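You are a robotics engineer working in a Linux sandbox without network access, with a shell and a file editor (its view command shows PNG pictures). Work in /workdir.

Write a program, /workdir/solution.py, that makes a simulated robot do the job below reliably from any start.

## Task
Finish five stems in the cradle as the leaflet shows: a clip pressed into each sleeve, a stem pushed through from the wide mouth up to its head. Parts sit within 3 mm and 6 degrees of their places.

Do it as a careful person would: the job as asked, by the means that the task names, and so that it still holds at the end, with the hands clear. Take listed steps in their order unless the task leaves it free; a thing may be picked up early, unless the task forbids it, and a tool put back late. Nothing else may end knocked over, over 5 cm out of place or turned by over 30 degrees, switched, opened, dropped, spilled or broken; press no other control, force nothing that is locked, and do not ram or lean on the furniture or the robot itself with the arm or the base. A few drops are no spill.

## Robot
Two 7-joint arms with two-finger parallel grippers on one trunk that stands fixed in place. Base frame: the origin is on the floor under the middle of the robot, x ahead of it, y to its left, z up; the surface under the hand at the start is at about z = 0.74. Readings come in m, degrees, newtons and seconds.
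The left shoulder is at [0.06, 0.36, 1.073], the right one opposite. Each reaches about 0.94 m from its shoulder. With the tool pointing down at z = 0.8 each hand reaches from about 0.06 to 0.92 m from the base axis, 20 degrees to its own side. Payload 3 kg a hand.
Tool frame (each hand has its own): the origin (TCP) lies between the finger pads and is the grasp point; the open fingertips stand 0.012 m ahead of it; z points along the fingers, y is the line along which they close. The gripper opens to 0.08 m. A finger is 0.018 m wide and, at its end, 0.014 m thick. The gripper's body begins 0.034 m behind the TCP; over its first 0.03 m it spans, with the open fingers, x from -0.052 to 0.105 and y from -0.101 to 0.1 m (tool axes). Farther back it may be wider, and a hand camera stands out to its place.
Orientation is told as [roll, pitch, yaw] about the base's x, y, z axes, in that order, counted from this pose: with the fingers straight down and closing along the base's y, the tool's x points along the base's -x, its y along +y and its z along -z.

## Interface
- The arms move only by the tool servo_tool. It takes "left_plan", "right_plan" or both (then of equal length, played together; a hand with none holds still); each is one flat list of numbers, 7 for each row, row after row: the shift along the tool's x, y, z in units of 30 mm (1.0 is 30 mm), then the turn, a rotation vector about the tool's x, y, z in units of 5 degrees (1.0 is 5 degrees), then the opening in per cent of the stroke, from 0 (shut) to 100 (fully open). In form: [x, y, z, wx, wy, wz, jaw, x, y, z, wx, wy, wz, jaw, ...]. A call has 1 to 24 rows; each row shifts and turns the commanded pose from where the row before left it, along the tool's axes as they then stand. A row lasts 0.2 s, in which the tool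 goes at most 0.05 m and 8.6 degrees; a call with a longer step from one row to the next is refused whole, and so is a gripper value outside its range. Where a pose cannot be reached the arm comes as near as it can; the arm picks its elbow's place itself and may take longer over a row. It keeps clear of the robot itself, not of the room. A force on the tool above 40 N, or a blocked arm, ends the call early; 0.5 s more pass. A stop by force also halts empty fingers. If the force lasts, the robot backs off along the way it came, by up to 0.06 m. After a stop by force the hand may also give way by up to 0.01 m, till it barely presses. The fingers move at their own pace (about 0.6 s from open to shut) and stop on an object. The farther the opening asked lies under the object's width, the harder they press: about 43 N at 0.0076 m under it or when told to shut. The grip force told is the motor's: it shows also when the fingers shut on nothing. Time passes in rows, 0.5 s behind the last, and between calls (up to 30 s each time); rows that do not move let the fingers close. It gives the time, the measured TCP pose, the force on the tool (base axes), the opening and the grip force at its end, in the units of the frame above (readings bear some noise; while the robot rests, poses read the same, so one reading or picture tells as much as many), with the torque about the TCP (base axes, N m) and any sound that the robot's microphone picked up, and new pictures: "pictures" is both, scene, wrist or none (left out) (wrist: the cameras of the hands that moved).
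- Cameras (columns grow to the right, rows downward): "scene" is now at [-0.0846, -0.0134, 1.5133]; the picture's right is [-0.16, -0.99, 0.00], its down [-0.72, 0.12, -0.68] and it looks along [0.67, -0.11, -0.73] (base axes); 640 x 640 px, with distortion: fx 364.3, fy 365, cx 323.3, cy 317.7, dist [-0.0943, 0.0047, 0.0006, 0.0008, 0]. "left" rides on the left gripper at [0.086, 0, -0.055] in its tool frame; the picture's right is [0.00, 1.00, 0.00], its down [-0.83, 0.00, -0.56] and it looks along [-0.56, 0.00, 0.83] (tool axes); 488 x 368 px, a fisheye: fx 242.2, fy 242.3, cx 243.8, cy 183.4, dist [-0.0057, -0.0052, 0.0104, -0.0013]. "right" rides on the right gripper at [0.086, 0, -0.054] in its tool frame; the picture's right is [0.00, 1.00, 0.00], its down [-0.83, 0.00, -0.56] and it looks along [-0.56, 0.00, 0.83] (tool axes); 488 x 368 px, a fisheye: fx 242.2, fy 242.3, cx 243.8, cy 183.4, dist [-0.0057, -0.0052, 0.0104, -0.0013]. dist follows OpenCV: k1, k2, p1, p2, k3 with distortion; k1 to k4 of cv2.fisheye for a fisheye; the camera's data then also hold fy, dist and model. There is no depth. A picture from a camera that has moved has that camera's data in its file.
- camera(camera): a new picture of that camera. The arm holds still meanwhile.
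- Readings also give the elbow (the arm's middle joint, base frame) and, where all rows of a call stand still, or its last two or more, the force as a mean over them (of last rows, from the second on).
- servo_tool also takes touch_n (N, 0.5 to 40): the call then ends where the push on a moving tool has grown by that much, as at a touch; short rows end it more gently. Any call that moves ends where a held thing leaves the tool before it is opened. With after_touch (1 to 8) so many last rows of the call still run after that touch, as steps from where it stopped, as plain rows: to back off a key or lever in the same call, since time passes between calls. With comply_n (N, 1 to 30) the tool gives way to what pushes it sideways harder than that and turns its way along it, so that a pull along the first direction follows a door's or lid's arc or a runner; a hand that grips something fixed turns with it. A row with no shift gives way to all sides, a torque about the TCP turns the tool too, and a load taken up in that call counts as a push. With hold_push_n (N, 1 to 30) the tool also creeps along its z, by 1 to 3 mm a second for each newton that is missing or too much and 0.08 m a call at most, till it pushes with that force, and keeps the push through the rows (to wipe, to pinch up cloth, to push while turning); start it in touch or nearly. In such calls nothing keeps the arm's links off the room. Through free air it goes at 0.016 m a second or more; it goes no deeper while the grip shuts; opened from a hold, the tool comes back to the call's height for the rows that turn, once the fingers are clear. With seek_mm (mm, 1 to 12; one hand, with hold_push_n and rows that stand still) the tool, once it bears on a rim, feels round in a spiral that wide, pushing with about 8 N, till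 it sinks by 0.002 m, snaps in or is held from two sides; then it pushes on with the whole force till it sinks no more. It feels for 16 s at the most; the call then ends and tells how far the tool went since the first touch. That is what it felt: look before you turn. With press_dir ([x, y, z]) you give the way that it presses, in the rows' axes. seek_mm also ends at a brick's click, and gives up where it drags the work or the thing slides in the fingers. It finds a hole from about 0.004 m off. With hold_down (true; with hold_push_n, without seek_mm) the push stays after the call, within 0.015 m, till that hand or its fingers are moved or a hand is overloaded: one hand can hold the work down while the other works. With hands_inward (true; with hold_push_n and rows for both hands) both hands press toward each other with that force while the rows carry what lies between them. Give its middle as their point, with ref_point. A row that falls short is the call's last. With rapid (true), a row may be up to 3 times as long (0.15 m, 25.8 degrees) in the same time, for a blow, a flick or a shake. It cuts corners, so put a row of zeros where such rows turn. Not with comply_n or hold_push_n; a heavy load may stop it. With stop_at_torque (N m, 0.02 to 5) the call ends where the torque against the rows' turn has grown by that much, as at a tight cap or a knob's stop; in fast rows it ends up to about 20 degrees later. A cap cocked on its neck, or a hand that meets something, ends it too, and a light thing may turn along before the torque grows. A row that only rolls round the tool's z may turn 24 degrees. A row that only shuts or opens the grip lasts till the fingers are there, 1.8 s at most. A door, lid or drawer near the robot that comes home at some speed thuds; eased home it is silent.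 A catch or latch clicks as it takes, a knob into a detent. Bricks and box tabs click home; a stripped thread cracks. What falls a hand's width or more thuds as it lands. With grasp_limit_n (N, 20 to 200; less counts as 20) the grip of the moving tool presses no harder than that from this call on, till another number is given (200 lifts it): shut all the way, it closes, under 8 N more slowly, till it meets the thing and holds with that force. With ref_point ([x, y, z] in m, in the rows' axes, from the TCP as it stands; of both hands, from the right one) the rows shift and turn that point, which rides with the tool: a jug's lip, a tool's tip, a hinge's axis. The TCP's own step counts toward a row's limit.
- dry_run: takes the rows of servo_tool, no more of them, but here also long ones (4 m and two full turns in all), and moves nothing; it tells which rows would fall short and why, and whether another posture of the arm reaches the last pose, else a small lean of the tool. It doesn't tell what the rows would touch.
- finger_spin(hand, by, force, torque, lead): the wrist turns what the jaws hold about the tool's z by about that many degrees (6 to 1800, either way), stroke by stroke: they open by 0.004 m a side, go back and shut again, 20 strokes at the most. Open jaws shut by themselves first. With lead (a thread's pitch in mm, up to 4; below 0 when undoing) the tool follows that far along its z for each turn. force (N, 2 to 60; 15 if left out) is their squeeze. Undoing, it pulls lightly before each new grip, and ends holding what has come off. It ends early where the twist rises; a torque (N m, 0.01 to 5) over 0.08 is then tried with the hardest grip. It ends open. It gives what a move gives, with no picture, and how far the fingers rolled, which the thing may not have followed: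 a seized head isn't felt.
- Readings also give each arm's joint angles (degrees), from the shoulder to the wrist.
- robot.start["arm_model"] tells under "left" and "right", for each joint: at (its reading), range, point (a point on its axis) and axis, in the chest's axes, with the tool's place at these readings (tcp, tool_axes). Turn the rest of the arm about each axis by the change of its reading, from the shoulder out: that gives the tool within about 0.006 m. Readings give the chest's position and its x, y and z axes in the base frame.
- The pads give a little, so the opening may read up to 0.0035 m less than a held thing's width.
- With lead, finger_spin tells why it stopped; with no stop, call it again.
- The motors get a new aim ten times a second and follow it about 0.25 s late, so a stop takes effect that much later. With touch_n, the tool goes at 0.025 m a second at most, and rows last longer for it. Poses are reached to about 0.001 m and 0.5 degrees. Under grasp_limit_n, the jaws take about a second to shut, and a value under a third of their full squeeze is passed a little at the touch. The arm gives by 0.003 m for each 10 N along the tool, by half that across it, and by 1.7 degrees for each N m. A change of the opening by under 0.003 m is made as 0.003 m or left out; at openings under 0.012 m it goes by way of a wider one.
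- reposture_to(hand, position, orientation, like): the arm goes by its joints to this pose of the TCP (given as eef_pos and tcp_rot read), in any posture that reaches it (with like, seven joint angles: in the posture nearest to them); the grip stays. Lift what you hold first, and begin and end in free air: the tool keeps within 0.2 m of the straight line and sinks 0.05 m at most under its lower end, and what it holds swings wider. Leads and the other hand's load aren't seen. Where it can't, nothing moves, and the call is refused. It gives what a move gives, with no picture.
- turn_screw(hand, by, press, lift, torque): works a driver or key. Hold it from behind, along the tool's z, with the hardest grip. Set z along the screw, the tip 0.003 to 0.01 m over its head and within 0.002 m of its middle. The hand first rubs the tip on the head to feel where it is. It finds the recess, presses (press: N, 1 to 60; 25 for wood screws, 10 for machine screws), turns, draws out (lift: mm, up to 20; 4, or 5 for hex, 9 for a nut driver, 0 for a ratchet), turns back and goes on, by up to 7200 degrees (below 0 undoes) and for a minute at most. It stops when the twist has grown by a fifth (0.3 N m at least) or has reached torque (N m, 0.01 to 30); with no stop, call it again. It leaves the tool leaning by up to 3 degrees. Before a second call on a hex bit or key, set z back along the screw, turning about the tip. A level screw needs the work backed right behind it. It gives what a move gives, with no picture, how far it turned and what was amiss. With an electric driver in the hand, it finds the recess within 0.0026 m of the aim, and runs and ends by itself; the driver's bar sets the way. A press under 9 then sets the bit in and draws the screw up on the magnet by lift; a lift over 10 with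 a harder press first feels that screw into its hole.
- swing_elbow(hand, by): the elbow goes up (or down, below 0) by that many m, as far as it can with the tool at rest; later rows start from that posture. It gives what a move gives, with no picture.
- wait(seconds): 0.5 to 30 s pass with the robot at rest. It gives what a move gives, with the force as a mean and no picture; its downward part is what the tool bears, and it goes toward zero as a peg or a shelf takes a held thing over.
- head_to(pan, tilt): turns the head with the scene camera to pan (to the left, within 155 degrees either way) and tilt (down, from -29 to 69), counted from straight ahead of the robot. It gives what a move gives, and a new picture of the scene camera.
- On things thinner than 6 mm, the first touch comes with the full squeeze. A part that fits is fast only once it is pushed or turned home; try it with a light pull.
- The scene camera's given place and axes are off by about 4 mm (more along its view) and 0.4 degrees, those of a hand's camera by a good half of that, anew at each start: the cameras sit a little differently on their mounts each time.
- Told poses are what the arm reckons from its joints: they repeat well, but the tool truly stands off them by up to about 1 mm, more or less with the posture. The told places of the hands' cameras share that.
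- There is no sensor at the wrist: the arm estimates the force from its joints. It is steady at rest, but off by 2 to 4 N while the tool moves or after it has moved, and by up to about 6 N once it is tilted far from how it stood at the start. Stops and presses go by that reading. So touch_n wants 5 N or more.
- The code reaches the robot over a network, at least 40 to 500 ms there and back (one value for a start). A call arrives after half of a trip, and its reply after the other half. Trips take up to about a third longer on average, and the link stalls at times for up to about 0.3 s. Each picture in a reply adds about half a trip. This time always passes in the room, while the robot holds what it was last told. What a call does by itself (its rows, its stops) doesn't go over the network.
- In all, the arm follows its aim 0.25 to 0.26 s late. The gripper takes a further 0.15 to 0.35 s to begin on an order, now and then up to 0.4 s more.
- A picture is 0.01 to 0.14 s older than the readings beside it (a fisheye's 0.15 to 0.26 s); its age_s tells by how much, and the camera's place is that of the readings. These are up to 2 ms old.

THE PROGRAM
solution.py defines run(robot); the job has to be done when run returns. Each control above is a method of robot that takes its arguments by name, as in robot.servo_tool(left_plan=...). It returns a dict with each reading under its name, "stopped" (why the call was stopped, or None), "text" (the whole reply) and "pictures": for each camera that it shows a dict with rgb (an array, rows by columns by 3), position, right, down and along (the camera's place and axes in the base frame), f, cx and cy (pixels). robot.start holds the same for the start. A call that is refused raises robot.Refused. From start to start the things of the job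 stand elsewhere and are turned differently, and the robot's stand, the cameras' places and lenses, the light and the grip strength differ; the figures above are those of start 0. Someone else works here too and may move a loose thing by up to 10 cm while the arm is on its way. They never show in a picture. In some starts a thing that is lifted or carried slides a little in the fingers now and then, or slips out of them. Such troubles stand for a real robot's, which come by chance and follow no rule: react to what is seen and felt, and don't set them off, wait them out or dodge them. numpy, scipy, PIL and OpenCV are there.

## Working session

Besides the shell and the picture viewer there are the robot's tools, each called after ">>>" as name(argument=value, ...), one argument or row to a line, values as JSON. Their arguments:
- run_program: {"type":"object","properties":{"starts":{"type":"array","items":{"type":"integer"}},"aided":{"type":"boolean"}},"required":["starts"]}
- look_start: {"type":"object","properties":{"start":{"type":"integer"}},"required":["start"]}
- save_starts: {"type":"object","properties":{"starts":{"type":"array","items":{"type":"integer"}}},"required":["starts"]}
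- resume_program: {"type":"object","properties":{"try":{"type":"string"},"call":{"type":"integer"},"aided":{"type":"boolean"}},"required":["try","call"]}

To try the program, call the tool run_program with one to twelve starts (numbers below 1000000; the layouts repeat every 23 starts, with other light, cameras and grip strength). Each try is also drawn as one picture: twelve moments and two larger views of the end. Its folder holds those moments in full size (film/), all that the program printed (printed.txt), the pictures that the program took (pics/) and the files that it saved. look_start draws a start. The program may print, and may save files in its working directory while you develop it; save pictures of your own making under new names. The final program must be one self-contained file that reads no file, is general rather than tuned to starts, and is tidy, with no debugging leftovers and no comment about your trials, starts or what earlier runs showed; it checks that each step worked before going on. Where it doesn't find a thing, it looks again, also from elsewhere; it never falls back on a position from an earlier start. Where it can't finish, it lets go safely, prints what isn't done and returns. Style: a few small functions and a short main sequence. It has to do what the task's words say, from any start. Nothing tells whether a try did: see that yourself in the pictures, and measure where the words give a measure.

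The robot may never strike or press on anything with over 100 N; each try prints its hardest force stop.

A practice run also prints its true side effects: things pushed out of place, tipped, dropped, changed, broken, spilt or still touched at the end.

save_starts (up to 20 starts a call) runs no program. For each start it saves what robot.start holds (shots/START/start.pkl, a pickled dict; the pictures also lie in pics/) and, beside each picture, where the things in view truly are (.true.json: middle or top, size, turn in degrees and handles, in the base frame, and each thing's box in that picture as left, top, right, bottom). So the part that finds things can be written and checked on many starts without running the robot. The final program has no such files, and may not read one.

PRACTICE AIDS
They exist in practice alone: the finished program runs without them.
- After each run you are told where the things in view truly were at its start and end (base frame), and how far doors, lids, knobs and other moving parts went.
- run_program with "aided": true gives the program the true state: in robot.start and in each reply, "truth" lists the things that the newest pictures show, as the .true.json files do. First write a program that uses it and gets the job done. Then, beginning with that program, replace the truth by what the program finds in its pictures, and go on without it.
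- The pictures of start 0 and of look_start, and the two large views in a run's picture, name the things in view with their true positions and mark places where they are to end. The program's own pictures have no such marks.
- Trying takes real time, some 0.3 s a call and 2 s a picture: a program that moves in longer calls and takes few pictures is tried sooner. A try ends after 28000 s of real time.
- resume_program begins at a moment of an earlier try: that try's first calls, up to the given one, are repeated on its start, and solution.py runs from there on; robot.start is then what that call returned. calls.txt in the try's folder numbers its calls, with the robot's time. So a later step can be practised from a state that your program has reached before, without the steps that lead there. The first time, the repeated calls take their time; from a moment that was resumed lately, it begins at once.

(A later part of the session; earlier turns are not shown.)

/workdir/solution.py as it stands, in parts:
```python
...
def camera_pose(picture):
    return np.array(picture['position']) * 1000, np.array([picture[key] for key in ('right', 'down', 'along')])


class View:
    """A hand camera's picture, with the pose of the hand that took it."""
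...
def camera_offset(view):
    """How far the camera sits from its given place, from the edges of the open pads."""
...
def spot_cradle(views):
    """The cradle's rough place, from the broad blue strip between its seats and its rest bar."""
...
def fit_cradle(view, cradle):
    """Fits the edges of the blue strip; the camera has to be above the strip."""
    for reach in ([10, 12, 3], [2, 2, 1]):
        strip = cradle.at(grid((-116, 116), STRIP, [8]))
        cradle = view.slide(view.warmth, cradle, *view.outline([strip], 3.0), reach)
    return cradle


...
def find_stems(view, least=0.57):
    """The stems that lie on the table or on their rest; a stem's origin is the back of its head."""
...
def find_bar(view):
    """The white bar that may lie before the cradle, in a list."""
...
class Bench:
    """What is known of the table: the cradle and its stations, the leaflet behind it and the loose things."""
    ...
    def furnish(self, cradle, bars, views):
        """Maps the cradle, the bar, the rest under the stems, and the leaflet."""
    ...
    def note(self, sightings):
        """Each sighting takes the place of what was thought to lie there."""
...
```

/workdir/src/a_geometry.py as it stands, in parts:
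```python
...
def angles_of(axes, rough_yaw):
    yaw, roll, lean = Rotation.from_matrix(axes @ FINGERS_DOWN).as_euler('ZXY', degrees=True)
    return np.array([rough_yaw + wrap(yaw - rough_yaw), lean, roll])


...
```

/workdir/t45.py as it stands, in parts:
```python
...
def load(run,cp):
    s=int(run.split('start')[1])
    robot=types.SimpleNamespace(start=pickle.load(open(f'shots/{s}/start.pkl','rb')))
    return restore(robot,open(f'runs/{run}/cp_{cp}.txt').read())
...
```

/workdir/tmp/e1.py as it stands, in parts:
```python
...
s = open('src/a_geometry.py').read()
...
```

View /workdir/runs/063_start72/film.png

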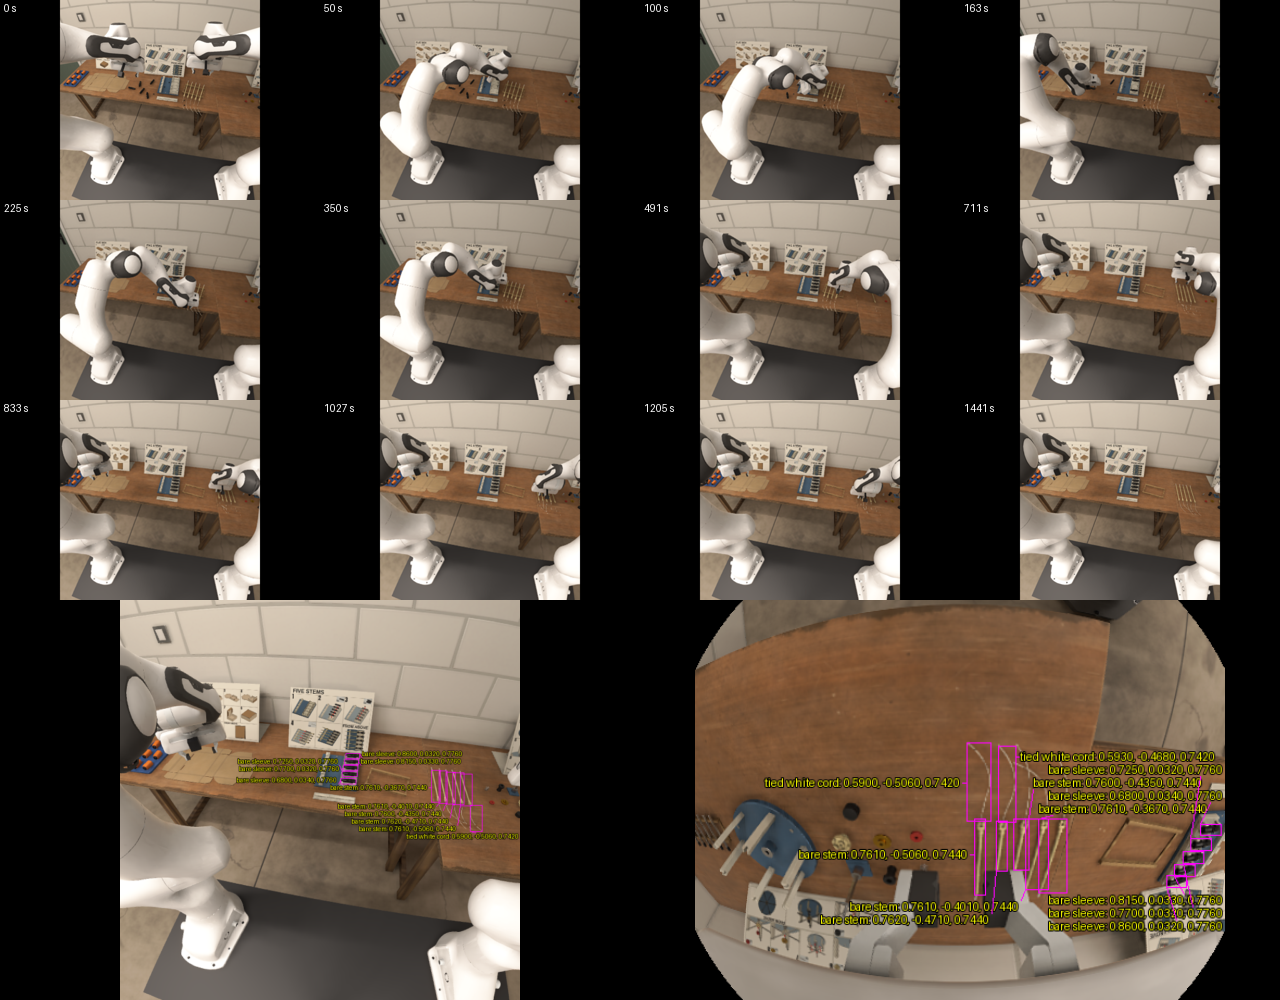

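View /workdir/runs/063_start73/film.png

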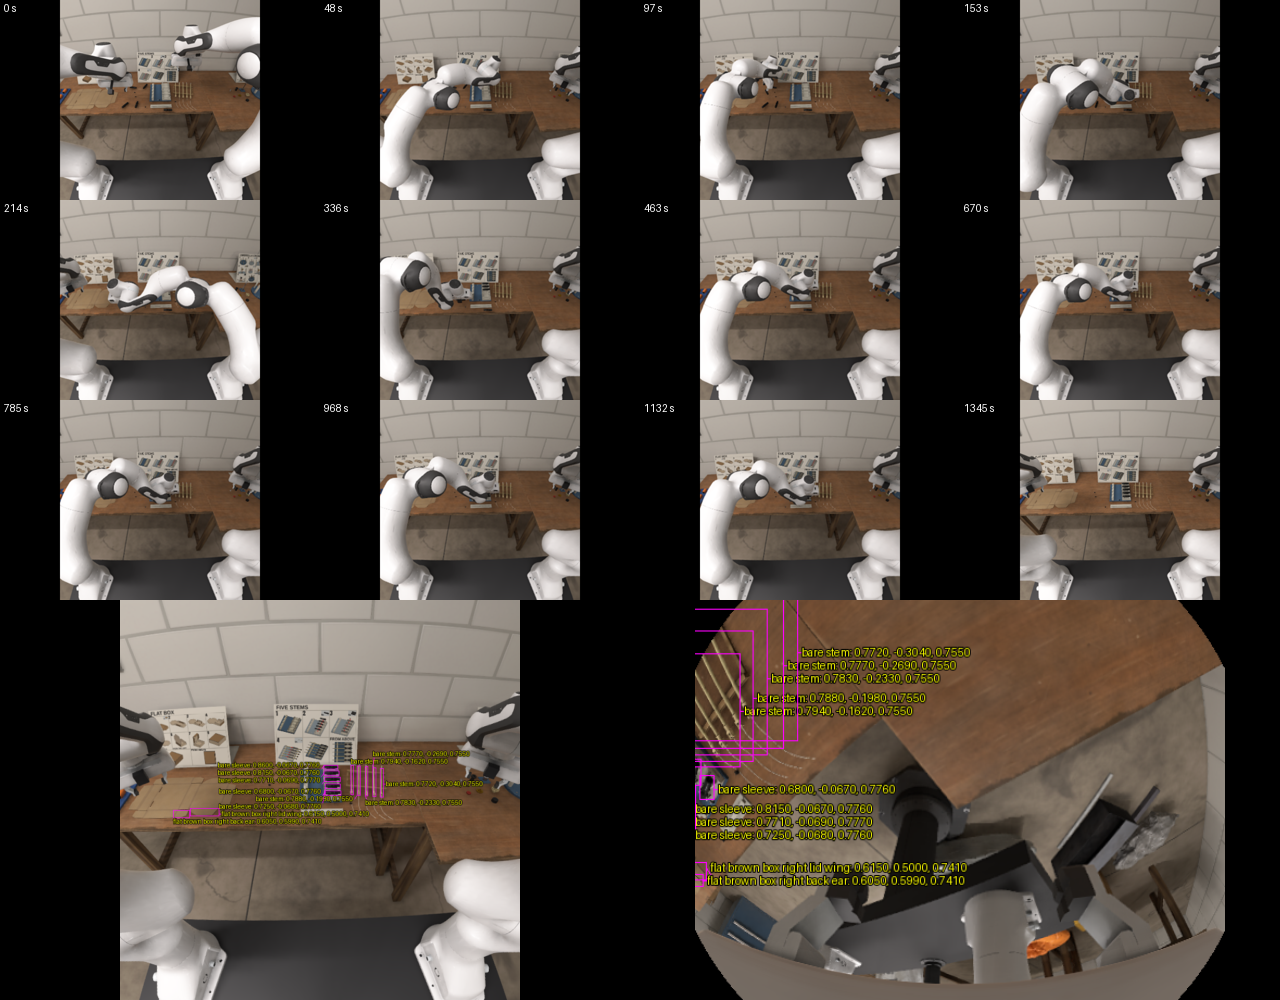

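```bash
cd /workdir && head -c 1500 runs/063_start72/calls.txt; echo; ls runs/063_start72/pics | head -30; cat runs/063_start72/pics/$(ls runs/063_start72/pics | grep json | sed -n 5p); cat src/b_vision.py; cat mkresume.py; cat src/z_dev.py
```

```text
1 2.7 s servo_tool
2 5.7 s servo_tool
3 6.7 s servo_tool
4 6.8 s camera
5 10.5 s servo_tool
6 11.5 s servo_tool
7 11.6 s camera
8 17.4 s servo_tool
9 19.6 s servo_tool
10 20.6 s servo_tool
11 20.6 s camera
12 23.2 s servo_tool
13 24.2 s servo_tool
14 24.3 s camera
15 28.8 s servo_tool
16 31.8 s servo_tool
17 32.8 s servo_tool
18 32.9 s camera
19 36.6 s servo_tool
20 37.6 s servo_tool
21 37.7 s camera
22 40.5 s servo_tool
23 41.5 s servo_tool
24 41.5 s camera
25 44.1 s servo_tool
26 45.1 s servo_tool
27 45.2 s camera
28 48.9 s servo_tool
29 49.9 s servo_tool
30 50.0 s camera
31 52.4 s servo_tool
32 53.4 s servo_tool
33 53.5 s camera
34 68.9 s servo_tool
35 69.8 s servo_tool
36 70.0 s camera
37 72.7 s servo_tool
38 75.2 s servo_tool
39 76.1 s servo_tool
40 77.5 s servo_tool
41 78.7 s servo_tool
42 82.3 s servo_tool
43 83.3 s servo_tool
44 83.4 s camera
45 84.9 s servo_tool
46 85.9 s servo_tool
47 86.9 s servo_tool
48 87.9 s servo_tool
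49 88.9 s servo_tool
50 89.9 s servo_tool
51 90.0 s camera
52 93.8 s servo_tool
53 94.8 s servo_tool
54 94.9 s camera
55 99.6 s servo_tool
56 101.0 s servo_tool
57 102.0 s servo_tool
58 102.1 s camera
59 108.3 s servo_tool
60 109.3 s servo_tool
61 111.8 s servo_tool
62 112.8 s servo_tool
63 113.7 s servo_tool
64 114.7 s servo_tool
65 116.1 s servo_tool
66 117.3 s servo_tool
67 120.5 s servo_tool
68 121.5 s servo_tool
69 121.6 s camera
70 122.7 s servo_tool
71 124.1 s servo_tool
72 125.0 s servo_tool
73 126.2 s servo_tool
74 127.2 s servo_tool
75 1
000_left.json
000_left.png
000_right.json
000_right.png
000_scene.json
000_scene.png
005_right.json
005_right.png
009_right.json
009_right.png
014_right.json
014_right.png
018_right.json
018_right.png
023_left.json
023_left.png
027_left.json
027_left.png
030_left.json
030_left.png
034_left.json
034_left.png
038_left.json
038_left.png
041_left.json
041_left.png
045_left.json
045_left.png
055_left.json
055_left.png
{"position": [0.8307, -0.2705, 0.9698], "right": [1.0, 0.0001, 0.0037], "down": [-0.0008, -0.9693, 0.2459], "along": [0.0035, -0.2459, -0.9693], "f": 242.2, "cx": 243.8, "cy": 183.4, "fy": 242.3, "dist": [-0.0057, -0.0052, 0.0104, -0.0013], "model": "fisheye", "age_s": 0.165}

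# ---------------------------------------------------------------- pictures

PAD_BIAS = np.array([3.05, -0.03, -2.01])


def finger_solids(gap):
    """Pads and links of both fingers, in the tool's axes."""
    sections = [(12, 0, 14), (-6, 0, 15), (-20, 12, 28), (-34, 12, 28)]
    rings = [grid((-9, 9), (gap / 2 + inner, gap / 2 + outer), [z]) for z, inner, outer in sections]
    return [np.vstack(pair) * [1, side, 1] for pair in zip(rings, rings[1:]) for side in (1, -1)]


def sample(image, pixels):
    flat = np.asarray(pixels, np.float32).reshape(-1, pixels.shape[-2], 2)
    values = [cv2.remap(image, flat[first:first + 30000], None, cv2.INTER_LINEAR, borderMode=cv2.BORDER_REPLICATE)
              for first in range(0, len(flat), 30000)]
    return np.concatenate(values).reshape(pixels.shape[:-1] + image.shape[2:])


def blur(image, sigma):
    return cv2.GaussianBlur(image, (0, 0), sigma)


def camera_pose(picture):
    return np.array(picture['position']) * 1000, np.array([picture[key] for key in ('right', 'down', 'along')])


class View:
    """A hand camera's picture, with the pose of the hand that took it."""

    def __init__(self, picture, hand, tcp):
        self.picture, self.hand, self.tcp, self.gap = picture, hand, tcp, hand.gap
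        self.axes = camera_pose(picture)[1]
        self.tool_axes = self.axes.T @ hand.camera_axes
        self.place = tcp + self.tool_axes @ hand.camera_place
        self.focal = np.array([picture['f'], picture['fy']])
        self.centre = np.array([picture['cx'], picture['cy']])
        self.lens = np.r_[picture['dist'][::-1], 1.0]
        self.colour = np.log(blur(picture['rgb'].astype(np.float32), 0.5) + 10)
        self.light = self.colour.max(axis=2)
        self.warmth = self.colour[..., 0] - self.colour[..., 2]
        self.unblack = self.light + 0.6 * np.abs(self.warmth - 0.1)
        self.unlike_stem = -self.colour[..., 1] - np.minimum(self.colour[..., 1] - self.colour[..., 0], 0)
        self.free = self.free_of_hand()

    def project(self, points):
        d = (points - self.place) @ self.axes.T
        radius = np.hypot(d[..., 0], d[..., 1]) + 1e-9
        angle = np.arctan2(radius, d[..., 2])
        scale = angle * np.polyval(self.lens, angle ** 2) / radius
        return d[..., :2] * scale[..., None] * self.focal + self.centre

    def meet(self, point, origin, normal=UP):
        """Where the camera's ray through the point meets a plane."""
        return self.place + (point - self.place) * ((origin - self.place) @ normal) / ((point - self.place) @ normal)

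    def from_tool(self, points):
        return self.tcp + points @ self.tool_axes.T

    def free_of_hand(self):
        mask = np.zeros(self.light.shape, np.uint8)
        cv2.circle(mask, self.centre.astype(int).tolist(), int(self.focal[0]), 1, -1)
        mask[[0, -1]] = 0
        body = [grid((-21, 21), (y, y + 20), (-34, -60)) for y in range(-100, 100, 20)]
        for solid in finger_solids(self.gap) + body:
            hull = cv2.convexHull(self.project(self.from_tool(solid)).round().astype(np.int32))
            cv2.fillConvexPoly(mask, hull, 0)
        return cv2.erode(mask, np.ones((3, 3)))

    def shows(self, points):
        return sample(self.free, self.project(points)) > 0

    def outline(self, solids, spacing):
        """Visible points on the outline of convex solids, and the outward normals in the picture."""
        pixels = [self.project(solid).astype(np.float32) for solid in solids]
        hulls = [cv2.convexHull(corners, returnPoints=False).ravel() for corners in pixels]
        points, normals = [], []
        for solid, corners, hull in zip(solids, pixels, hulls):
            for a, b in zip(hull, np.roll(hull, -1)):
                count = max(round(np.linalg.norm(solid[b] - solid[a]) / spacing), 1)
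                along = corners[b] - corners[a]
                if np.linalg.norm(along) > 0.8:
                    points += list(solid[a] + np.outer((np.arange(count) + 0.5) / count, solid[b] - solid[a]))
                    normals += [np.array([along[1], -along[0]]) / np.linalg.norm(along)] * count
        points, normals = np.array(points), np.array(normals)
        beside = self.project(points) + normals
        keep = self.shows(points)
        for corners, hull in zip(pixels, hulls):
            keep &= [cv2.pointPolygonTest(corners[hull], pixel, False) < 0 for pixel in beside.tolist()]
        return points[keep], normals[keep]

    def align(self, image, points, normals, motions, reach):
        """How far along each motion the edges fit the image's outward rises best, and how well."""
        if len(points) < 6:
            return np.zeros(len(motions)), 0.0
        motions = np.array([np.broadcast_to(motion, points.shape) for motion in motions])
        per_pixel = 1 / np.linalg.norm(self.project(points + motions) - self.project(points), axis=2).mean(axis=1)
        counts = np.ceil(np.divide(reach, 1.5 * per_pixel))
        stages = [(grid(*[np.arange(-n, n + 1) for n in counts]) * 1.5, 1.2, 1.8)]
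        stages += [(grid(*[range(-2, 3) if n else [0] for n in counts]) * step, 0.6, 1.1) for step in (0.6, 0.25, 0.1)]
        best = np.zeros(len(motions))
        for steps, sigma, width in stages:
            trials, smooth = best + steps * per_pixel, blur(image, sigma)
            pixels = self.project(points + np.tensordot(trials, motions, 1))
            rise = sample(smooth, pixels + normals * width) - sample(smooth, pixels - normals * width)
            scores = np.tanh(rise / 0.6).mean(axis=1)
            best = trials[scores.argmax()]
        return best, scores.max()

    def slide(self, image, thing, points, normals, reach):
        """The thing, shifted and turned on its level to where its edges fit best."""
        motions = [heading(thing.yaw), heading(thing.yaw + 90), np.cross(UP, points - thing.p) * np.pi / 180]
        (x, y, spin), score = self.align(image, points, normals, motions, reach)
        return replace(thing, p=thing.at([x, y, 0]), yaw=wrap(thing.yaw + spin), score=score)

    def fit(self, thing, reach, image=None):
        """Fits the outline of a thing that is lower in the image than its ground: by default, blacker."""
        solids = [thing.at(solid) for solid in SHAPES[thing.kind]]
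        return self.slide(self.unblack if image is None else image, thing, *self.outline(solids, 1.0), reach)


def camera_offset(view):
    """How far the camera sits from its given place, from the edges of the open pads."""
    points, outward = [], []
    for side in (1, -1):
        edges = [((8, 8.1, -5), (7.9, 8.1, 9.9), (0, 1, 0)), ((-8, 6.9, -5), (8, 6.7, -5), (0, 1, 0)),
                 ((-8, 1, -5), (-8, 6.9, -5), (0, 0, -1)), ((7.9, 2, 9.9), (7.9, 8.1, 9.9), (0, 0, 1))]
        for start, end, away in edges:
            line = (np.linspace(start, end, 16)[2:-2] + [0, view.gap / 2, 0]) * [1, side, 1]
            pixels = view.project(view.from_tool(line))
            normal = np.gradient(pixels, axis=0)[:, ::-1] * [1, -1]
            beyond = view.project(view.from_tool(line + np.multiply(away, [1, side, 1]) * 0.1)) - pixels
            normal *= np.sign((normal * beyond).sum(axis=1, keepdims=True))
            points.append(line + PAD_BIAS)
            outward.append(normal / np.linalg.norm(normal, axis=1, keepdims=True))
    shift, score = view.align(view.light, view.from_tool(np.vstack(points)), np.vstack(outward),
                              view.tool_axes.T, [7, 6, 7])
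    return -shift, score
import sys
# mkresume.py run cp [extra file] -> tmp/x_res.py
run,cp=sys.argv[1:3]
open('tmp/x_res.py','w').write("CP='"+open(f'runs/{run}/cp_{cp}.txt').read()+"'\n"+(open(sys.argv[3]).read() if len(sys.argv)>3 else ''))


# ================================================================ DEV ONLY
import pickle, time, base64, zlib
np.set_printoptions(precision=1, suppress=True, linewidth=170)
DEV = dict(calls=0, truth=[], log=[], views=[], notes=[])
def note(*a):
    DEV['notes'].append(f"[{DEV['calls']}] " + ' '.join(map(str, a)))
def say(*a):
    note(*a); print(DEV['notes'][-1])
class Proxy:
    def __init__(self, robot):
        self.r = robot; self.start = robot.start; self.Refused = robot.Refused
    def __getattr__(self, name):
        f = getattr(self.r, name)
        def call(**k):
            reply = f(**k); DEV['calls'] += 1
            if name == 'camera':
                DEV['truth'] = reply.get('truth') or []
                DEV['views'].append(dict(call=DEV['calls'], hand=k['camera'], truth=DEV['truth'], tag=DEV.get('tag')))
            else:
                h = k.get('hand') or ('left' if 'left_plan' in k else 'right')
                heard = [l for l in reply['text'].split('\n') if 'heard' in l or 'reach' in l]
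                note(h[0], len(k.get(h + '_plan', [])) // 7, np.array(reply[h + '_eef_pos']) * 1000, np.array(reply[h + '_tcp_rot']), 'F', np.array(reply[h + '_contact_force']),
                     'gap %.1f' % (reply[h + '_finger_gap'] * 1000), 'J', np.array(reply[h + '_joint angles']).round().astype(int), {a: b for a, b in k.items() if 'plan' not in a} or '', reply['stopped'] or '', heard or '')
            return reply
        return call
TRUE_NAME = dict(slee='bare sleeve', clip='roller clip', stem='bare stem')
def true_of(part):
    ts = [t for t in DEV['truth'] if t['name'] == TRUE_NAME[part.kind[:4]]]
    if not ts: return None
    mid = part.at([101.5, 0, 0]) if part.kind == 'stem' else part.p
    t = min(ts, key=lambda t: apart(np.array(t['centre']) * 1000, mid))
    return Thing(part.kind, np.array(t['centre']) * 1000, t['yaw'], t)
def versus(part):
    t = true_of(part)
    if t is None: return f'{part.kind} {part.p} {part.yaw:.0f} s{part.score:.2f} no truth'
    return f'{part.kind} {part.p} {part.yaw:.0f} s{part.score:.2f} err {part.p - t.p} {wrap(part.yaw - t.yaw):.0f} t{t.score["tilt"]}'
_look = Hand.look
def _logged_look(self):
    v = _look(self); DEV['views'][-1].update(gap=self.gap, tcp=self.p, offset=np.zeros(3), camera_place=self.camera_place.copy(), camera_axes=self.camera_axes); return v
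Hand.look = _logged_look
def dump():
    open('notes.txt', 'w').write('\n'.join(DEV['notes'])); pickle.dump(DEV['views'], open('views.pkl', 'wb'))
def traced(name, describe, loud=False, tag=None):
    f = globals()[name]
    def g(*a, **k):
        if tag: DEV['tag'] = tag(*a)
        t0 = time.time()
        try: r = f(*a, **k)
        except Mishap: note('## MISHAP in', name); raise
        (say if loud else note)('##', name, describe(r, *a), f'{time.time() - t0:.0f}s')
        if tag: DEV['tag'] = None
        return r
    globals()[name] = g
traced('inspect', lambda r, rig, part, *a: versus(r[0]) + ' ' + r[1].name if r[0] else f'GONE {part.kind} {part.p} {part.score:.2f}', tag=lambda rig, part, *a: part.kind[:4])
traced('plan', lambda m, rig, part, goals, *a: f'{m.cost:.1f} {m.hand.name} {m.grasp is not None and (m.grasp.angles, round(m.grasp.opening))} -> {"GOAL" if m.goal in goals else m.goal.kind} {m.goal.p} {m.goal.yaw:.0f}')
traced('take', lambda r, rig, m: f'{r} gap {m.hand.gap:.1f}')
traced('in_hand', lambda r, view, m: versus(r) + f' shift {m.goal.local(r.p - view.tcp + m.end[0])}')
traced('seat_sleeve', lambda r, rig, ss: str([s.seat.p[1].round(1) for s in ss[:1]]) +  ' '.join(f'{versus(s.sleeve)} true {true_of(s.sleeve) and true_of(s.sleeve).p}' for s in ss if s.sleeve))
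traced('press_clip', lambda r, rig, ss: ' '.join(f'snap {s.seat.p}' for s in ss if s.clip))
traced('insert_stem', lambda *a: 'done')
traced('recover', lambda *a: '')
traced('check_sleeves', lambda r, rig: str([s.sleeve and s.seat.local(s.sleeve.p)[:2].round(1).tolist() for s in rig.bench.stations]))
STEPS.update(sleeve=seat_sleeve, clip=press_clip, stem=insert_stem)
def tr(name, near):
    ts = [t for t in DEV['truth'] if t['name'] == name]
    if not ts: return 'none'
    t = min(ts, key=lambda t: np.linalg.norm(np.array(t.get('pivot', t['centre'])) * 1000 - near))
    return f"{np.array(t['pivot']) * 1000} bend {t['now']} ax {t['axis']}" if 'pivot' in t else f"{np.array(t['centre']) * 1000} y{t['yaw']} t{t['tilt']} z{t['foot_top_z']}"
def allstems():
    return ' | '.join(f"{(np.array(t['centre'])*1000).round().astype(int)} y{t['yaw']:.0f} t{t['tilt']}" for t in sorted([t for t in DEV['truth'] if t['name'] == 'bare stem'], key=lambda t: -t['centre'][1]))
traced('choose_stem', lambda r, rig, *a: f"n{len(rig.bench.loose('stem'))} " + (f"mid {r[0].at([101.5, 0, 0])} {r[0].yaw:.1f} s{r[0].score:.2f} level {r[1]}" if r[0] else 'NONE') + f" true {allstems()}", tag=lambda *a: 'stem')
traced('fetch_stem', lambda m, rig, sl: f"{m.cost:.1f} {m.end[1]} short {-stem_in(sl).local(m.goal.p)[0]:.0f}")
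traced('set_aside', lambda r, *a: f'{r}')
traced('roll_stem', lambda r, rig, s, n: n, loud=True)
traced('set_upright', lambda *a: '', loud=True)
traced('comb_tip', lambda *a: '', loud=True)
traced('put_back', lambda *a: '')
traced('swing_stem', lambda r, *a: f'{r}')
traced('thread', lambda r, rig, m, sl, *a: f'head {stem_in(sl).local(m.carried(HEAD))}')
traced('push_on', lambda r, m, sl, *a: f'short {r:.1f}')
traced('steady', lambda r, rig, sl: f'{rig.left.p} {rig.left.angles}')
traced('feed', lambda r, hand, sl, to, *a: f'{r} {sl.local(hand.p - to)}')

traced('enter', lambda r, *a: f'{r}')
traced('sight_tip', lambda r, *a: f"{r[0]} {r[1]} felt {a[1].carried(HINGE)} head {a[1].carried(HEAD)} true {tr('white tip', r[0])} | {tr('bare stem', r[0] - [0, 101, 0])} | {tr('bare sleeve', a[2].p)} bend {wrap(bearing(r[1] - r[0]) - 90):.0f}", tag=lambda *a: 'held')
_roll_of = roll_of
def roll_of(view, stem):
    r = _roll_of(view, stem); note('## head', f"roll {r} mid {stem.at([101.5, 0, 0])} s{stem.score:.2f} true {tr('bare stem', stem.at([101.5, 0, 0]))} sleeve {tr('bare sleeve', stem.at([60, 0, 0]))}"); return r
traced('bring_home', lambda *a: '', tag=lambda *a: 'head')
traced('push_home', lambda r, *a: f'short {r:.1f}')
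traced('lay_flat', lambda r, rig, st, *a: str(a), loud=True)
traced('rub', lambda r, rig, sl, sh: str(np.array(sh)[0]), loud=True)
def checkpoint(rig):
    B = rig.bench; tup = lambda t: t and (t.kind, t.p, float(t.yaw), float(t.score))
    st = dict(hands=[{k: v for k, v in h.__dict__.items() if k != 'robot'} for h in rig.hands], cradle=tup(B.cradle),
              things=list(map(tup, B.things)), stations=[(tup(s.seat), tup(s.sleeve), s.clip, s.stem) for s in B.stations], leaflet=B.leaflet, fixed=B.fixed, in_the_way=B.in_the_way, calls=DEV['calls'])
    open(f"cp_{DEV['calls']}.txt", 'w').write(base64.b64encode(zlib.compress(pickle.dumps(st), 9)).decode())
def restore(robot, text):
    st = pickle.loads(zlib.decompress(base64.b64decode(text))); rig = Rig.__new__(Rig); rig.hands = []
    for d in st['hands']:
        h = Hand.__new__(Hand); h.snaps = 0; h.swivel = 0; h.__dict__.update(d); h.camera_place = h.camera_place + h.__dict__.pop('camera_offset', 0); h.robot = robot; rig.hands.append(h)
    rig.left, rig.right = rig.hands; rig.bench = B = Bench(); B.cradle = Thing(*st['cradle']); DEV['calls'] = st['calls']
    B.things = [Thing(*t) for t in st['things']]
    if 'stations' in st: B.stations = [Station(Thing(*a), b and Thing(*b), c, d) for a, b, c, d in st['stations']]
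    else:
        sl = sorted([Thing(*t) for t in st['seated'] if t[0] == 'sleeve'], key=lambda t: -t.p[0])
        B.stations = [Station(Thing('sleeve', B.cradle.at([x, 0, 35.5]), B.cradle.yaw + 90), replace(s, p=s.p + 0.5 * UP), True) for x, s in zip((90, 45, 0, -45, -90), sl)]
    B.leaflet, B.fixed, B.in_the_way = st['leaflet'], st['fixed'], st['in_the_way']
    return rig

_missing = missing
def missing(bench):
    if 'rig' in DEV and not any(h.holds() for h in DEV['rig'].hands) and DEV.get('cp') != DEV['calls']: checkpoint(DEV['rig']); DEV['cp'] = DEV['calls']
    return _missing(bench)
_Rig_init = Rig.__init__
def _init(self, robot):
    if 'CP' in globals() and robot.start['t'] > 1:
        self.__dict__.update(restore(robot, CP).__dict__); self.survey = lambda: None
        for k in self.hands: k.read(robot.start); k.sync()
    else: _Rig_init(self, robot)
    DEV['rig'] = self
Rig.__init__ = _init
_run = run
def run(robot):
    t0 = time.time()
    try: _run(Proxy(robot))
    finally:
        if DEV.get('final', True) and 'rig' in DEV:
            try:
                DEV['rig'].look_down(DEV['rig'].bench.cradle.at([0, 30, 0]), [220, 250]); DEV['rig'].park(DEV['rig'].left); DEV['rig'].park(DEV['rig'].right)
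                for n in ('bare sleeve', 'roller clip', 'bare stem'):
                    note('## END', n, ' | '.join(f"{(np.array(t['centre'])*1000).round().astype(int)} y{t['yaw']:.0f} t{t['tilt']}" for t in sorted([t for t in DEV['truth'] if t['name'] == n], key=lambda t: -t['centre'][0])))
            except Exception as e: note('## END failed', e)
        say('## real', int(time.time() - t0)); dump()
_press = Hand.press
def _logged_press(self, n):
    p0 = self.p; r = _press(self, n); note('## press', r, p0); return r
Hand.press = _logged_press
traced('sight_perch', lambda r, rig, v, s: versus(r) + f' dip {r.dip} from s{s.score:.2f}')
traced('drag', lambda r, rig, m: '')
_furnish = Bench.furnish
def _logged_furnish(self, cradle, bars, views):
    note('## bar', [(b.p, round(b.yaw), round(b.score, 2)) for b in bars], tr('clip bar', cradle.p)); _furnish(self, cradle, bars, views)
Bench.furnish = _logged_furnish
```

```bash
cd /workdir && cat > offl.py <<'EOF'
import json, glob, os, copy
from PIL import Image
from solution import *
import solution as S
np.set_printoptions(precision=1, suppress=True, linewidth=170)
class FH: pass
def pic(path):
    d = json.load(open(path[:-4] + '.json')); d['rgb'] = np.array(Image.open(path).convert('RGB')); return d
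class Run:
    def __init__(self, name):
        self.dir = f'runs/{name}/pics/'
        self.files = sorted([f for f in glob.glob(self.dir + '*.png') if not os.path.basename(f).startswith('000')], key=lambda f: int(os.path.basename(f).split('_')[0]))
        self.calls = [int(l.split()[0]) for l in open(f'runs/{name}/calls.txt') if l.split()[-1] == 'camera']
        self.hands = {}
        for n, place in (('left', [86, 0, -55.0]), ('right', [86, 0, -54.0])):
            h = FH(); h.name = n; h.gap = 80.0; h.camera_place = np.array(place)
            p = pic(self.dir + f'000_{n}.png')
            a = np.array([[0, 1, 0], [-0.83, 0, -0.56], [-0.56, 0, 0.83]]); a /= np.linalg.norm(a, axis=1)[:, None]
            h.camera_axes = a; h.nominal = h.camera_place.copy(); self.hands[n] = h
    def view(self, i, gap=80.0):
        f = self.files[i]; h = self.hands[f.split('_')[-1][:-4]]; p = pic(f); h.gap = gap
        place, axes = camera_pose(p); tool = axes.T @ h.camera_axes
        return View(p, h, place - tool @ h.nominal)
    def calibrate(self):
        for n, h in self.hands.items():
            offs = [camera_offset(self.view(i)) for i in range(8) if n in self.files[i]]
            print(n, [(o[0].round(2).tolist(), round(float(o[1]), 2)) for o in offs])
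            h.camera_place = h.nominal + np.median([o[0] for o in offs], axis=0)
    def survey(self):
        self.calibrate(); views = [self.view(i) for i in range(8)]; b = Bench()
        cradle = spot_cradle(views); close, front = self.view(8), self.view(9)
        b.note([s for v in views for s in find_stems(v)])
        b.furnish(fit_cradle(close, cradle), find_bar(front), views)
        print('cradle', b.cradle.p, b.cradle.yaw, b.cradle.score); self.bench = b
        return b
def sheet(ims, cols, out='tmp/m.png'):
    h, w = ims[0].shape[:2]; rows = -(-len(ims) // cols); s = np.zeros((rows * h, cols * w, 3), np.uint8)
    for k, im in enumerate(ims): s[k // cols * h:k // cols * h + h, k % cols * w:k % cols * w + w] = im
    Image.fromarray(s).save(out)
EOF
cat > t100.py <<'EOF'
from offl import *
for name in ('063_start72', '063_start73', '063_start74'):
    r = Run(name); print(name, len(r.files), len(r.calls)); print(json.load(open(r.dir + '000_left.json')), json.load(open(r.dir + '000_right.json')))
    r.survey()
EOF
python t100.py
```

```text
063_start72 101 101
{'position': [0.3735, 0.3056, 1.1312], 'right': [-0.0005, 1.0, -0.0008], 'down': [0.8264, 0.0009, 0.563], 'along': [0.563, -0.0003, -0.8264], 'f': 242.2, 'cx': 243.8, 'cy': 183.4, 'fy': 242.3, 'dist': [-0.0057, -0.0052, 0.0104, -0.0013], 'model': 'fisheye', 'age_s': 0.201} {'position': [0.4683, -0.127, 1.1334], 'right': [-0.0004, 1.0, -0.0009], 'down': [0.8266, 0.0008, 0.5629], 'along': [0.5629, -0.0006, -0.8266], 'f': 242.2, 'cx': 243.8, 'cy': 183.4, 'fy': 242.3, 'dist': [-0.0057, -0.0052, 0.0104, -0.0013], 'model': 'fisheye', 'age_s': 0.177}
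left [([-1.34, -1.44, -2.25], 0.67), ([-1.21, -1.32, -2.35], 0.67), ([-1.18, -1.37, -2.35], 0.71), ([-0.95, -1.37, -2.25], 0.64)]
right [([-1.43, -0.43, -0.76], 0.71), ([-1.43, -0.36, -0.76], 0.77), ([-1.4, -0.43, -0.76], 0.78), ([-1.34, -0.43, -0.81], 0.5)]
cradle [770.9  33.9 740. ] -0.04477647920603545 0.38351882
063_start73 192 192
{'position': [0.3958, 0.2492, 1.0873], 'right': [0.0017, 1.0, 0.002], 'down': [0.8221, -0.0025, 0.5694], 'along': [0.5694, 0.0007, -0.8221], 'f': 242.2, 'cx': 243.8, 'cy': 183.4, 'fy': 242.3, 'dist': [-0.0057, -0.0052, 0.0104, -0.0013], 'model': 'fisheye', 'age_s': 0.195} {'position': [0.5686, -0.1897, 1.1149], 'right': [0.0008, 1.0, -0.0], 'down': [0.8265, -0.0006, 0.5629], 'along': [0.5629, -0.0004, -0.8265], 'f': 242.2, 'cx': 243.8, 'cy': 183.4, 'fy': 242.3, 'dist': [-0.0057, -0.0052, 0.0104, -0.0013], 'model': 'fisheye', 'age_s': 0.246}
left [([-2.58, 3.12, 2.89], 0.62), ([-2.48, 3.17, 2.99], 0.76), ([-2.48, 3.17, 2.99], 0.76), ([-2.35, 3.17, 3.07], 0.58)]
right [([-2.07, -0.17, -0.18], 0.74), ([-2.13, -0.17, -0.13], 0.77), ([-1.97, -0.17, -0.18], 0.83), ([-1.81, -0.17, -0.0], 0.51)]
cradle [773.1 -67.9 740. ] -0.15692329620404166 0.40258512
063_start74 86 86
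{'position': [0.4783, 0.3528, 1.1444], 'right': [-0.0015, 1.0, -0.0003], 'down': [0.8268, 0.0014, 0.5626], 'along': [0.5626, 0.0006, -0.8268], 'f': 242.2, 'cx': 243.8, 'cy': 183.4, 'fy': 242.3, 'dist': [-0.0057, -0.0052, 0.0104, -0.0013], 'model': 'fisheye', 'age_s': 0.214} {'position': [0.408, -0.1723, 1.0826], 'right': [-0.0021, 1.0, -0.0002], 'down': [0.8267, 0.0018, 0.5627], 'along': [0.5627, 0.0011, -0.8267], 'f': 242.2, 'cx': 243.8, 'cy': 183.4, 'fy': 242.3, 'dist': [-0.0057, -0.0052, 0.0104, -0.0013], 'model': 'fisheye', 'age_s': 0.211}
left [([-0.64, 1.27, -0.9], 0.73), ([-0.57, 1.22, -0.95], 0.87), ([-0.57, 1.27, -0.9], 0.77), ([-0.73, 1.32, -0.95], 0.72)]
right [([0.73, -3.37, -1.6], 0.73), ([0.73, -3.34, -1.57], 0.74), ([0.67, -3.3, -1.47], 0.73), ([0.86, -3.41, -1.45], 0.52)]
cradle [771.2  32.3 740. ] 0.0708956636409539 0.43782243
```

```bash
cd /workdir && sed -i 's/\[-0.83, 0, -0.56\], \[-0.56, 0, 0.83\]/[-0.8266, 0, -0.5628], [-0.5628, 0, 0.8266]/' offl.py && cat > t101.py <<'EOF'
from offl import *
import sys
r = Run(sys.argv[1]); b = r.survey()
for i in range(10, int(sys.argv[2])):
    v = r.view(i); print(i, r.calls[i], v.hand.name[0], 'tcp', v.tcp, 'ang', angles_of(v.tool_axes, 0), 'cam', v.place)
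EOF
python t101.py 063_start73 90
```

```text
left [([-2.42, 3.12, 3.25], 0.62), ([-2.29, 3.22, 3.33], 0.76), ([-2.36, 3.17, 3.38], 0.76), ([-2.13, 3.17, 3.4], 0.58)]
right [([-1.78, -0.22, 0.13], 0.74), ([-1.81, -0.17, 0.18], 0.77), ([-1.75, -0.17, 0.18], 0.83), ([-1.53, -0.17, 0.33], 0.51)]
cradle [773.1 -67.6 740. ] -0.1566890590983121 0.4036139
10 36 l tcp [815.   93.1 829.7] ang [-135.2   20.3    0.2] cam [860.  133.7 907.2]
11 49 l tcp [715.9 265.4 829.7] ang [-150.    20.    -0.1] cam [770.3 292.9 906.8]
12 52 l tcp [724.  272.7 824.5] ang [-150.    20.1   -0.1] cam [778.4 300.2 901.6]
13 61 l tcp [769.6 -66.4 814.9] ang [179.6  25.2   0. ] cam [823.2 -69.9 897.3]
14 71 l tcp [769.8 -69.5 810.5] ang [179.6  25.2   0. ] cam [823.4 -73.  892.9]
15 81 l tcp [768.9 -69.1 806.6] ang [179.6  25.3   0.1] cam [822.4 -72.5 889.1]
16 93 l tcp [769.  -68.7 806.9] ang [179.6  25.3   0.1] cam [822.6 -72.1 889.4]
17 97 l tcp [707.7 -65.7 851.8] ang [-179.9   20.1   -0. ] cam [768.5 -68.8 929.2]
18 100 l tcp [709.8 -64.8 856.7] ang [-179.9   20.1   -0. ] cam [770.6 -67.9 934. ]
19 103 l tcp [667.6 -64.8 827.1] ang [179.9  50.2  -0.2] cam [681.4 -68.5 924.5]
20 107 r tcp [729.6 -26.6 856.2] ang [134.6  20.4  -0.2] cam [771.8 -69.5 936. ]
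21 110 r tcp [669.2 -68.7 825.9] ang [179.6  50.3   0.4] cam [681.6 -68.  925.1]
22 121 r tcp [858.6 -68.  816.7] ang [179.8  25.   -0.3] cam [912.1 -68.5 901.1]
23 134 r tcp [861.8 -68.3 801.7] ang [179.5  25.   -0.3] cam [915.5 -68.9 886.1]
24 138 l tcp [559.4 262.5 830.1] ang [-150.1   20.1   -0.1] cam [613.8 289.9 907.3]
25 143 r tcp [551.9 287.7 828.6] ang [-179.9   20.     0.1] cam [612.6 288.2 908. ]
26 151 r tcp [814.8 -68.4 817.1] ang [180.   25.    0.3] cam [868.5 -67.8 901.5]
27 162 r tcp [817.5 -68.7 803.5] ang [-179.9   24.9   -0.1] cam [871.3 -68.5 887.8]
28 165 r tcp [558.8 191.  830. ] ang [179.9  20.3  -0.2] cam [619.1 190.8 909.7]
29 169 l tcp [563.7 163.4 830. ] ang [-150.1   20.2    0.3] cam [617.7 191.2 907.5]
30 180 l tcp [769.3 -67.9 815.7] ang [180.   25.4  -0.2] cam [822.7 -71.4 898.3]
31 189 l tcp [773.1 -69.5 811.2] ang [179.7  25.4   0. ] cam [826.6 -73.  893.7]
32 192 l tcp [786.8 256.  831.1] ang [179.9  20.1  -0.2] cam [847.7 252.5 908.3]
33 209 l tcp [590.5 156.2 831.2] ang [-179.7   20.    -0. ] cam [651.5 153.3 908.4]
34 218 l tcp [725.4 -66.8 816.4] ang [179.8  25.1  -0.2] cam [779.2 -70.4 898.7]
35 227 l tcp [725.8 -68.8 809.2] ang [179.8  25.1  -0.2] cam [779.7 -72.4 891.4]
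36 235 l tcp [725.5 -68.9 804.9] ang [179.8  25.   -0.2] cam [779.4 -72.6 887.1]
37 244 l tcp [726.1 -68.8 805.8] ang [179.8  25.1  -0.2] cam [780.  -72.4 888.1]
38 248 l tcp [666.4 -66.1 852.2] ang [179.9  20.    0.2] cam [727.4 -69.2 929.4]
39 251 l tcp [805.8 -48.2 827.7] ang [165.   19.9   0.3] cam [864.1 -66.7 904.8]
40 254 l tcp [761.1 -48.8 827.5] ang [165.   19.8   0.4] cam [819.5 -67.3 904.5]
41 257 l tcp [716.8 -48.2 827.5] ang [165.   19.9  -0.1] cam [774.9 -67.2 904.6]
42 260 l tcp [668.4 -49.5 857.8] ang [165.   19.9  -0.1] cam [726.6 -68.5 934.9]
43 263 l tcp [624.4 -65.2 827.6] ang [180.   49.9   0.2] cam [638.8 -68.  924.9]
44 273 l tcp [726.2 -67.3 815.2] ang [180.  25.   0.] cam [780.2 -70.5 897.4]
45 281 l tcp [725.9 -68.5 810.1] ang [180.  25.   0.] cam [779.9 -71.7 892.3]
46 290 l tcp [726.7 -68.9 806.4] ang [180.  25.   0.] cam [780.7 -72.1 888.6]
47 298 l tcp [726.3 -69.2 806.2] ang [180.  25.   0.] cam [780.2 -72.4 888.4]
48 302 l tcp [665.2 -65.9 852.3] ang [179.8  20.1   0.2] cam [726.1 -69.  929.6]
49 305 l tcp [805.8 -49.  827.7] ang [164.8  20.1  -0. ] cam [863.7 -68.  905. ]
50 308 l tcp [760.3 -48.3 827.5] ang [164.8  20.1   0. ] cam [818.3 -67.3 904.8]
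51 311 l tcp [715.4 -48.2 827.5] ang [164.8  20.    0.1] cam [773.4 -67.1 904.7]
52 314 l tcp [668.  -49.3 857.4] ang [164.7  20.    0.1] cam [726.1 -68.2 934.6]
53 317 l tcp [623.3 -65.6 827.4] ang [179.9  50.1  -0.1] cam [637.3 -68.9 924.8]
54 328 l tcp [725.5 -67.3 815.6] ang [179.9  25.1  -0.2] cam [779.4 -70.8 897.8]
55 337 l tcp [726.5 -69.8 809.8] ang [179.8  25.1  -0. ] cam [780.4 -73.3 892.1]
56 346 l tcp [726.1 -69.1 806.4] ang [179.8  25.1  -0.1] cam [780.  -72.6 888.7]
57 354 l tcp [726.1 -69.  806.1] ang [179.8  25.1  -0.1] cam [780.  -72.5 888.4]
58 358 l tcp [665.4 -64.6 852.2] ang [179.7  20.1   0.1] cam [726.3 -68.  929.5]
59 361 l tcp [804.7 -48.6 828.1] ang [164.9  20.3   0.1] cam [862.4 -67.3 905.6]
60 364 l tcp [760.1 -47.7 827.6] ang [164.8  20.2   0.1] cam [817.9 -66.5 905. ]
61 367 l tcp [715.2 -47.1 827.3] ang [164.8  20.2   0.2] cam [773.  -65.8 904.7]
62 370 l tcp [668.1 -48.7 857.4] ang [164.8  20.2   0.2] cam [726.  -67.4 934.8]
63 373 l tcp [622.5 -65.3 827.7] ang [179.9  50.   -0.1] cam [636.7 -68.7 925. ]
64 383 l tcp [725.2 -66.5 815.9] ang [179.6  25.1  -0.1] cam [779.1 -70.3 898.2]
65 391 l tcp [726.2 -67.7 809.9] ang [179.6  25.   -0.2] cam [780.2 -71.6 892.1]
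66 400 l tcp [725.7 -68.7 805.5] ang [179.6  25.   -0.1] cam [779.7 -72.5 887.7]
67 408 l tcp [726.2 -68.9 805.2] ang [179.6  25.   -0.1] cam [780.1 -72.7 887.4]
68 412 l tcp [667.1 -65.2 852.5] ang [-179.9   20.2    0.2] cam [727.8 -68.  930. ]
69 415 l tcp [806.3 -48.5 827.9] ang [165.1  20.3   0.3] cam [864.2 -66.7 905.4]
70 418 l tcp [761.7 -48.4 828.2] ang [165.1  20.2   0.3] cam [819.6 -66.6 905.6]
71 421 l tcp [717.3 -47.4 828. ] ang [165.   20.2   0.4] cam [775.3 -65.6 905.4]
72 424 l tcp [666.6 -50.5 857. ] ang [165.   20.   -0.1] cam [724.6 -69.4 934.3]
73 427 l tcp [622.2 -65.8 827.4] ang [-180.    50.2   -0. ] cam [636.1 -69.1 924.8]
74 438 l tcp [724.2 -67.9 815.2] ang [179.6  25.1  -0. ] cam [778.  -71.5 897.5]
75 446 l tcp [725.7 -70.1 810.7] ang [179.8  25.1  -0.1] cam [779.5 -73.7 893. ]
76 454 l tcp [725.5 -69.3 806.6] ang [179.8  25.1  -0.1] cam [779.3 -72.9 888.9]
77 466 l tcp [725.8 -69.  806.2] ang [179.8  25.1  -0.1] cam [779.6 -72.6 888.5]
78 470 l tcp [664.9 -66.  851.5] ang [180.   20.2   0. ] cam [725.7 -69.2 928.9]
79 473 l tcp [804.9 -49.1 827.7] ang [164.9  20.2   0.1] cam [862.7 -67.9 905.1]
80 476 l tcp [760.5 -48.2 827.8] ang [164.9  20.1   0.1] cam [818.4 -66.9 905.1]
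81 479 l tcp [715.1 -47.4 827.5] ang [164.8  20.1   0.2] cam [773.1 -66.1 904.8]
82 482 l tcp [667.3 -48.9 857.3] ang [164.8  20.1   0.2] cam [725.3 -67.6 934.6]
83 485 l tcp [622.4 -65.3 827.4] ang [179.8  50.   -0. ] cam [636.6 -68.6 924.7]
84 493 l tcp [725.2 -66.6 815.8] ang [179.9  25.3   0.1] cam [778.7 -69.7 898.3]
85 501 l tcp [726.5 -68.6 810.4] ang [179.9  25.3   0.1] cam [780.1 -71.7 892.8]
86 509 l tcp [726.8 -68.6 806.6] ang [179.9  25.3   0.1] cam [780.4 -71.7 889. ]
87 519 l tcp [725.5 -69.5 806.4] ang [179.9  25.3   0.1] cam [779.1 -72.7 888.8]
88 522 l tcp [492.9 -69.5 829.3] ang [179.9  20.   -0.1] cam [553.9 -72.9 906.5]
89 533 l tcp [680.5 -66.8 815.2] ang [179.8  25.   -0.3] cam [734.5 -70.6 897.4]
```

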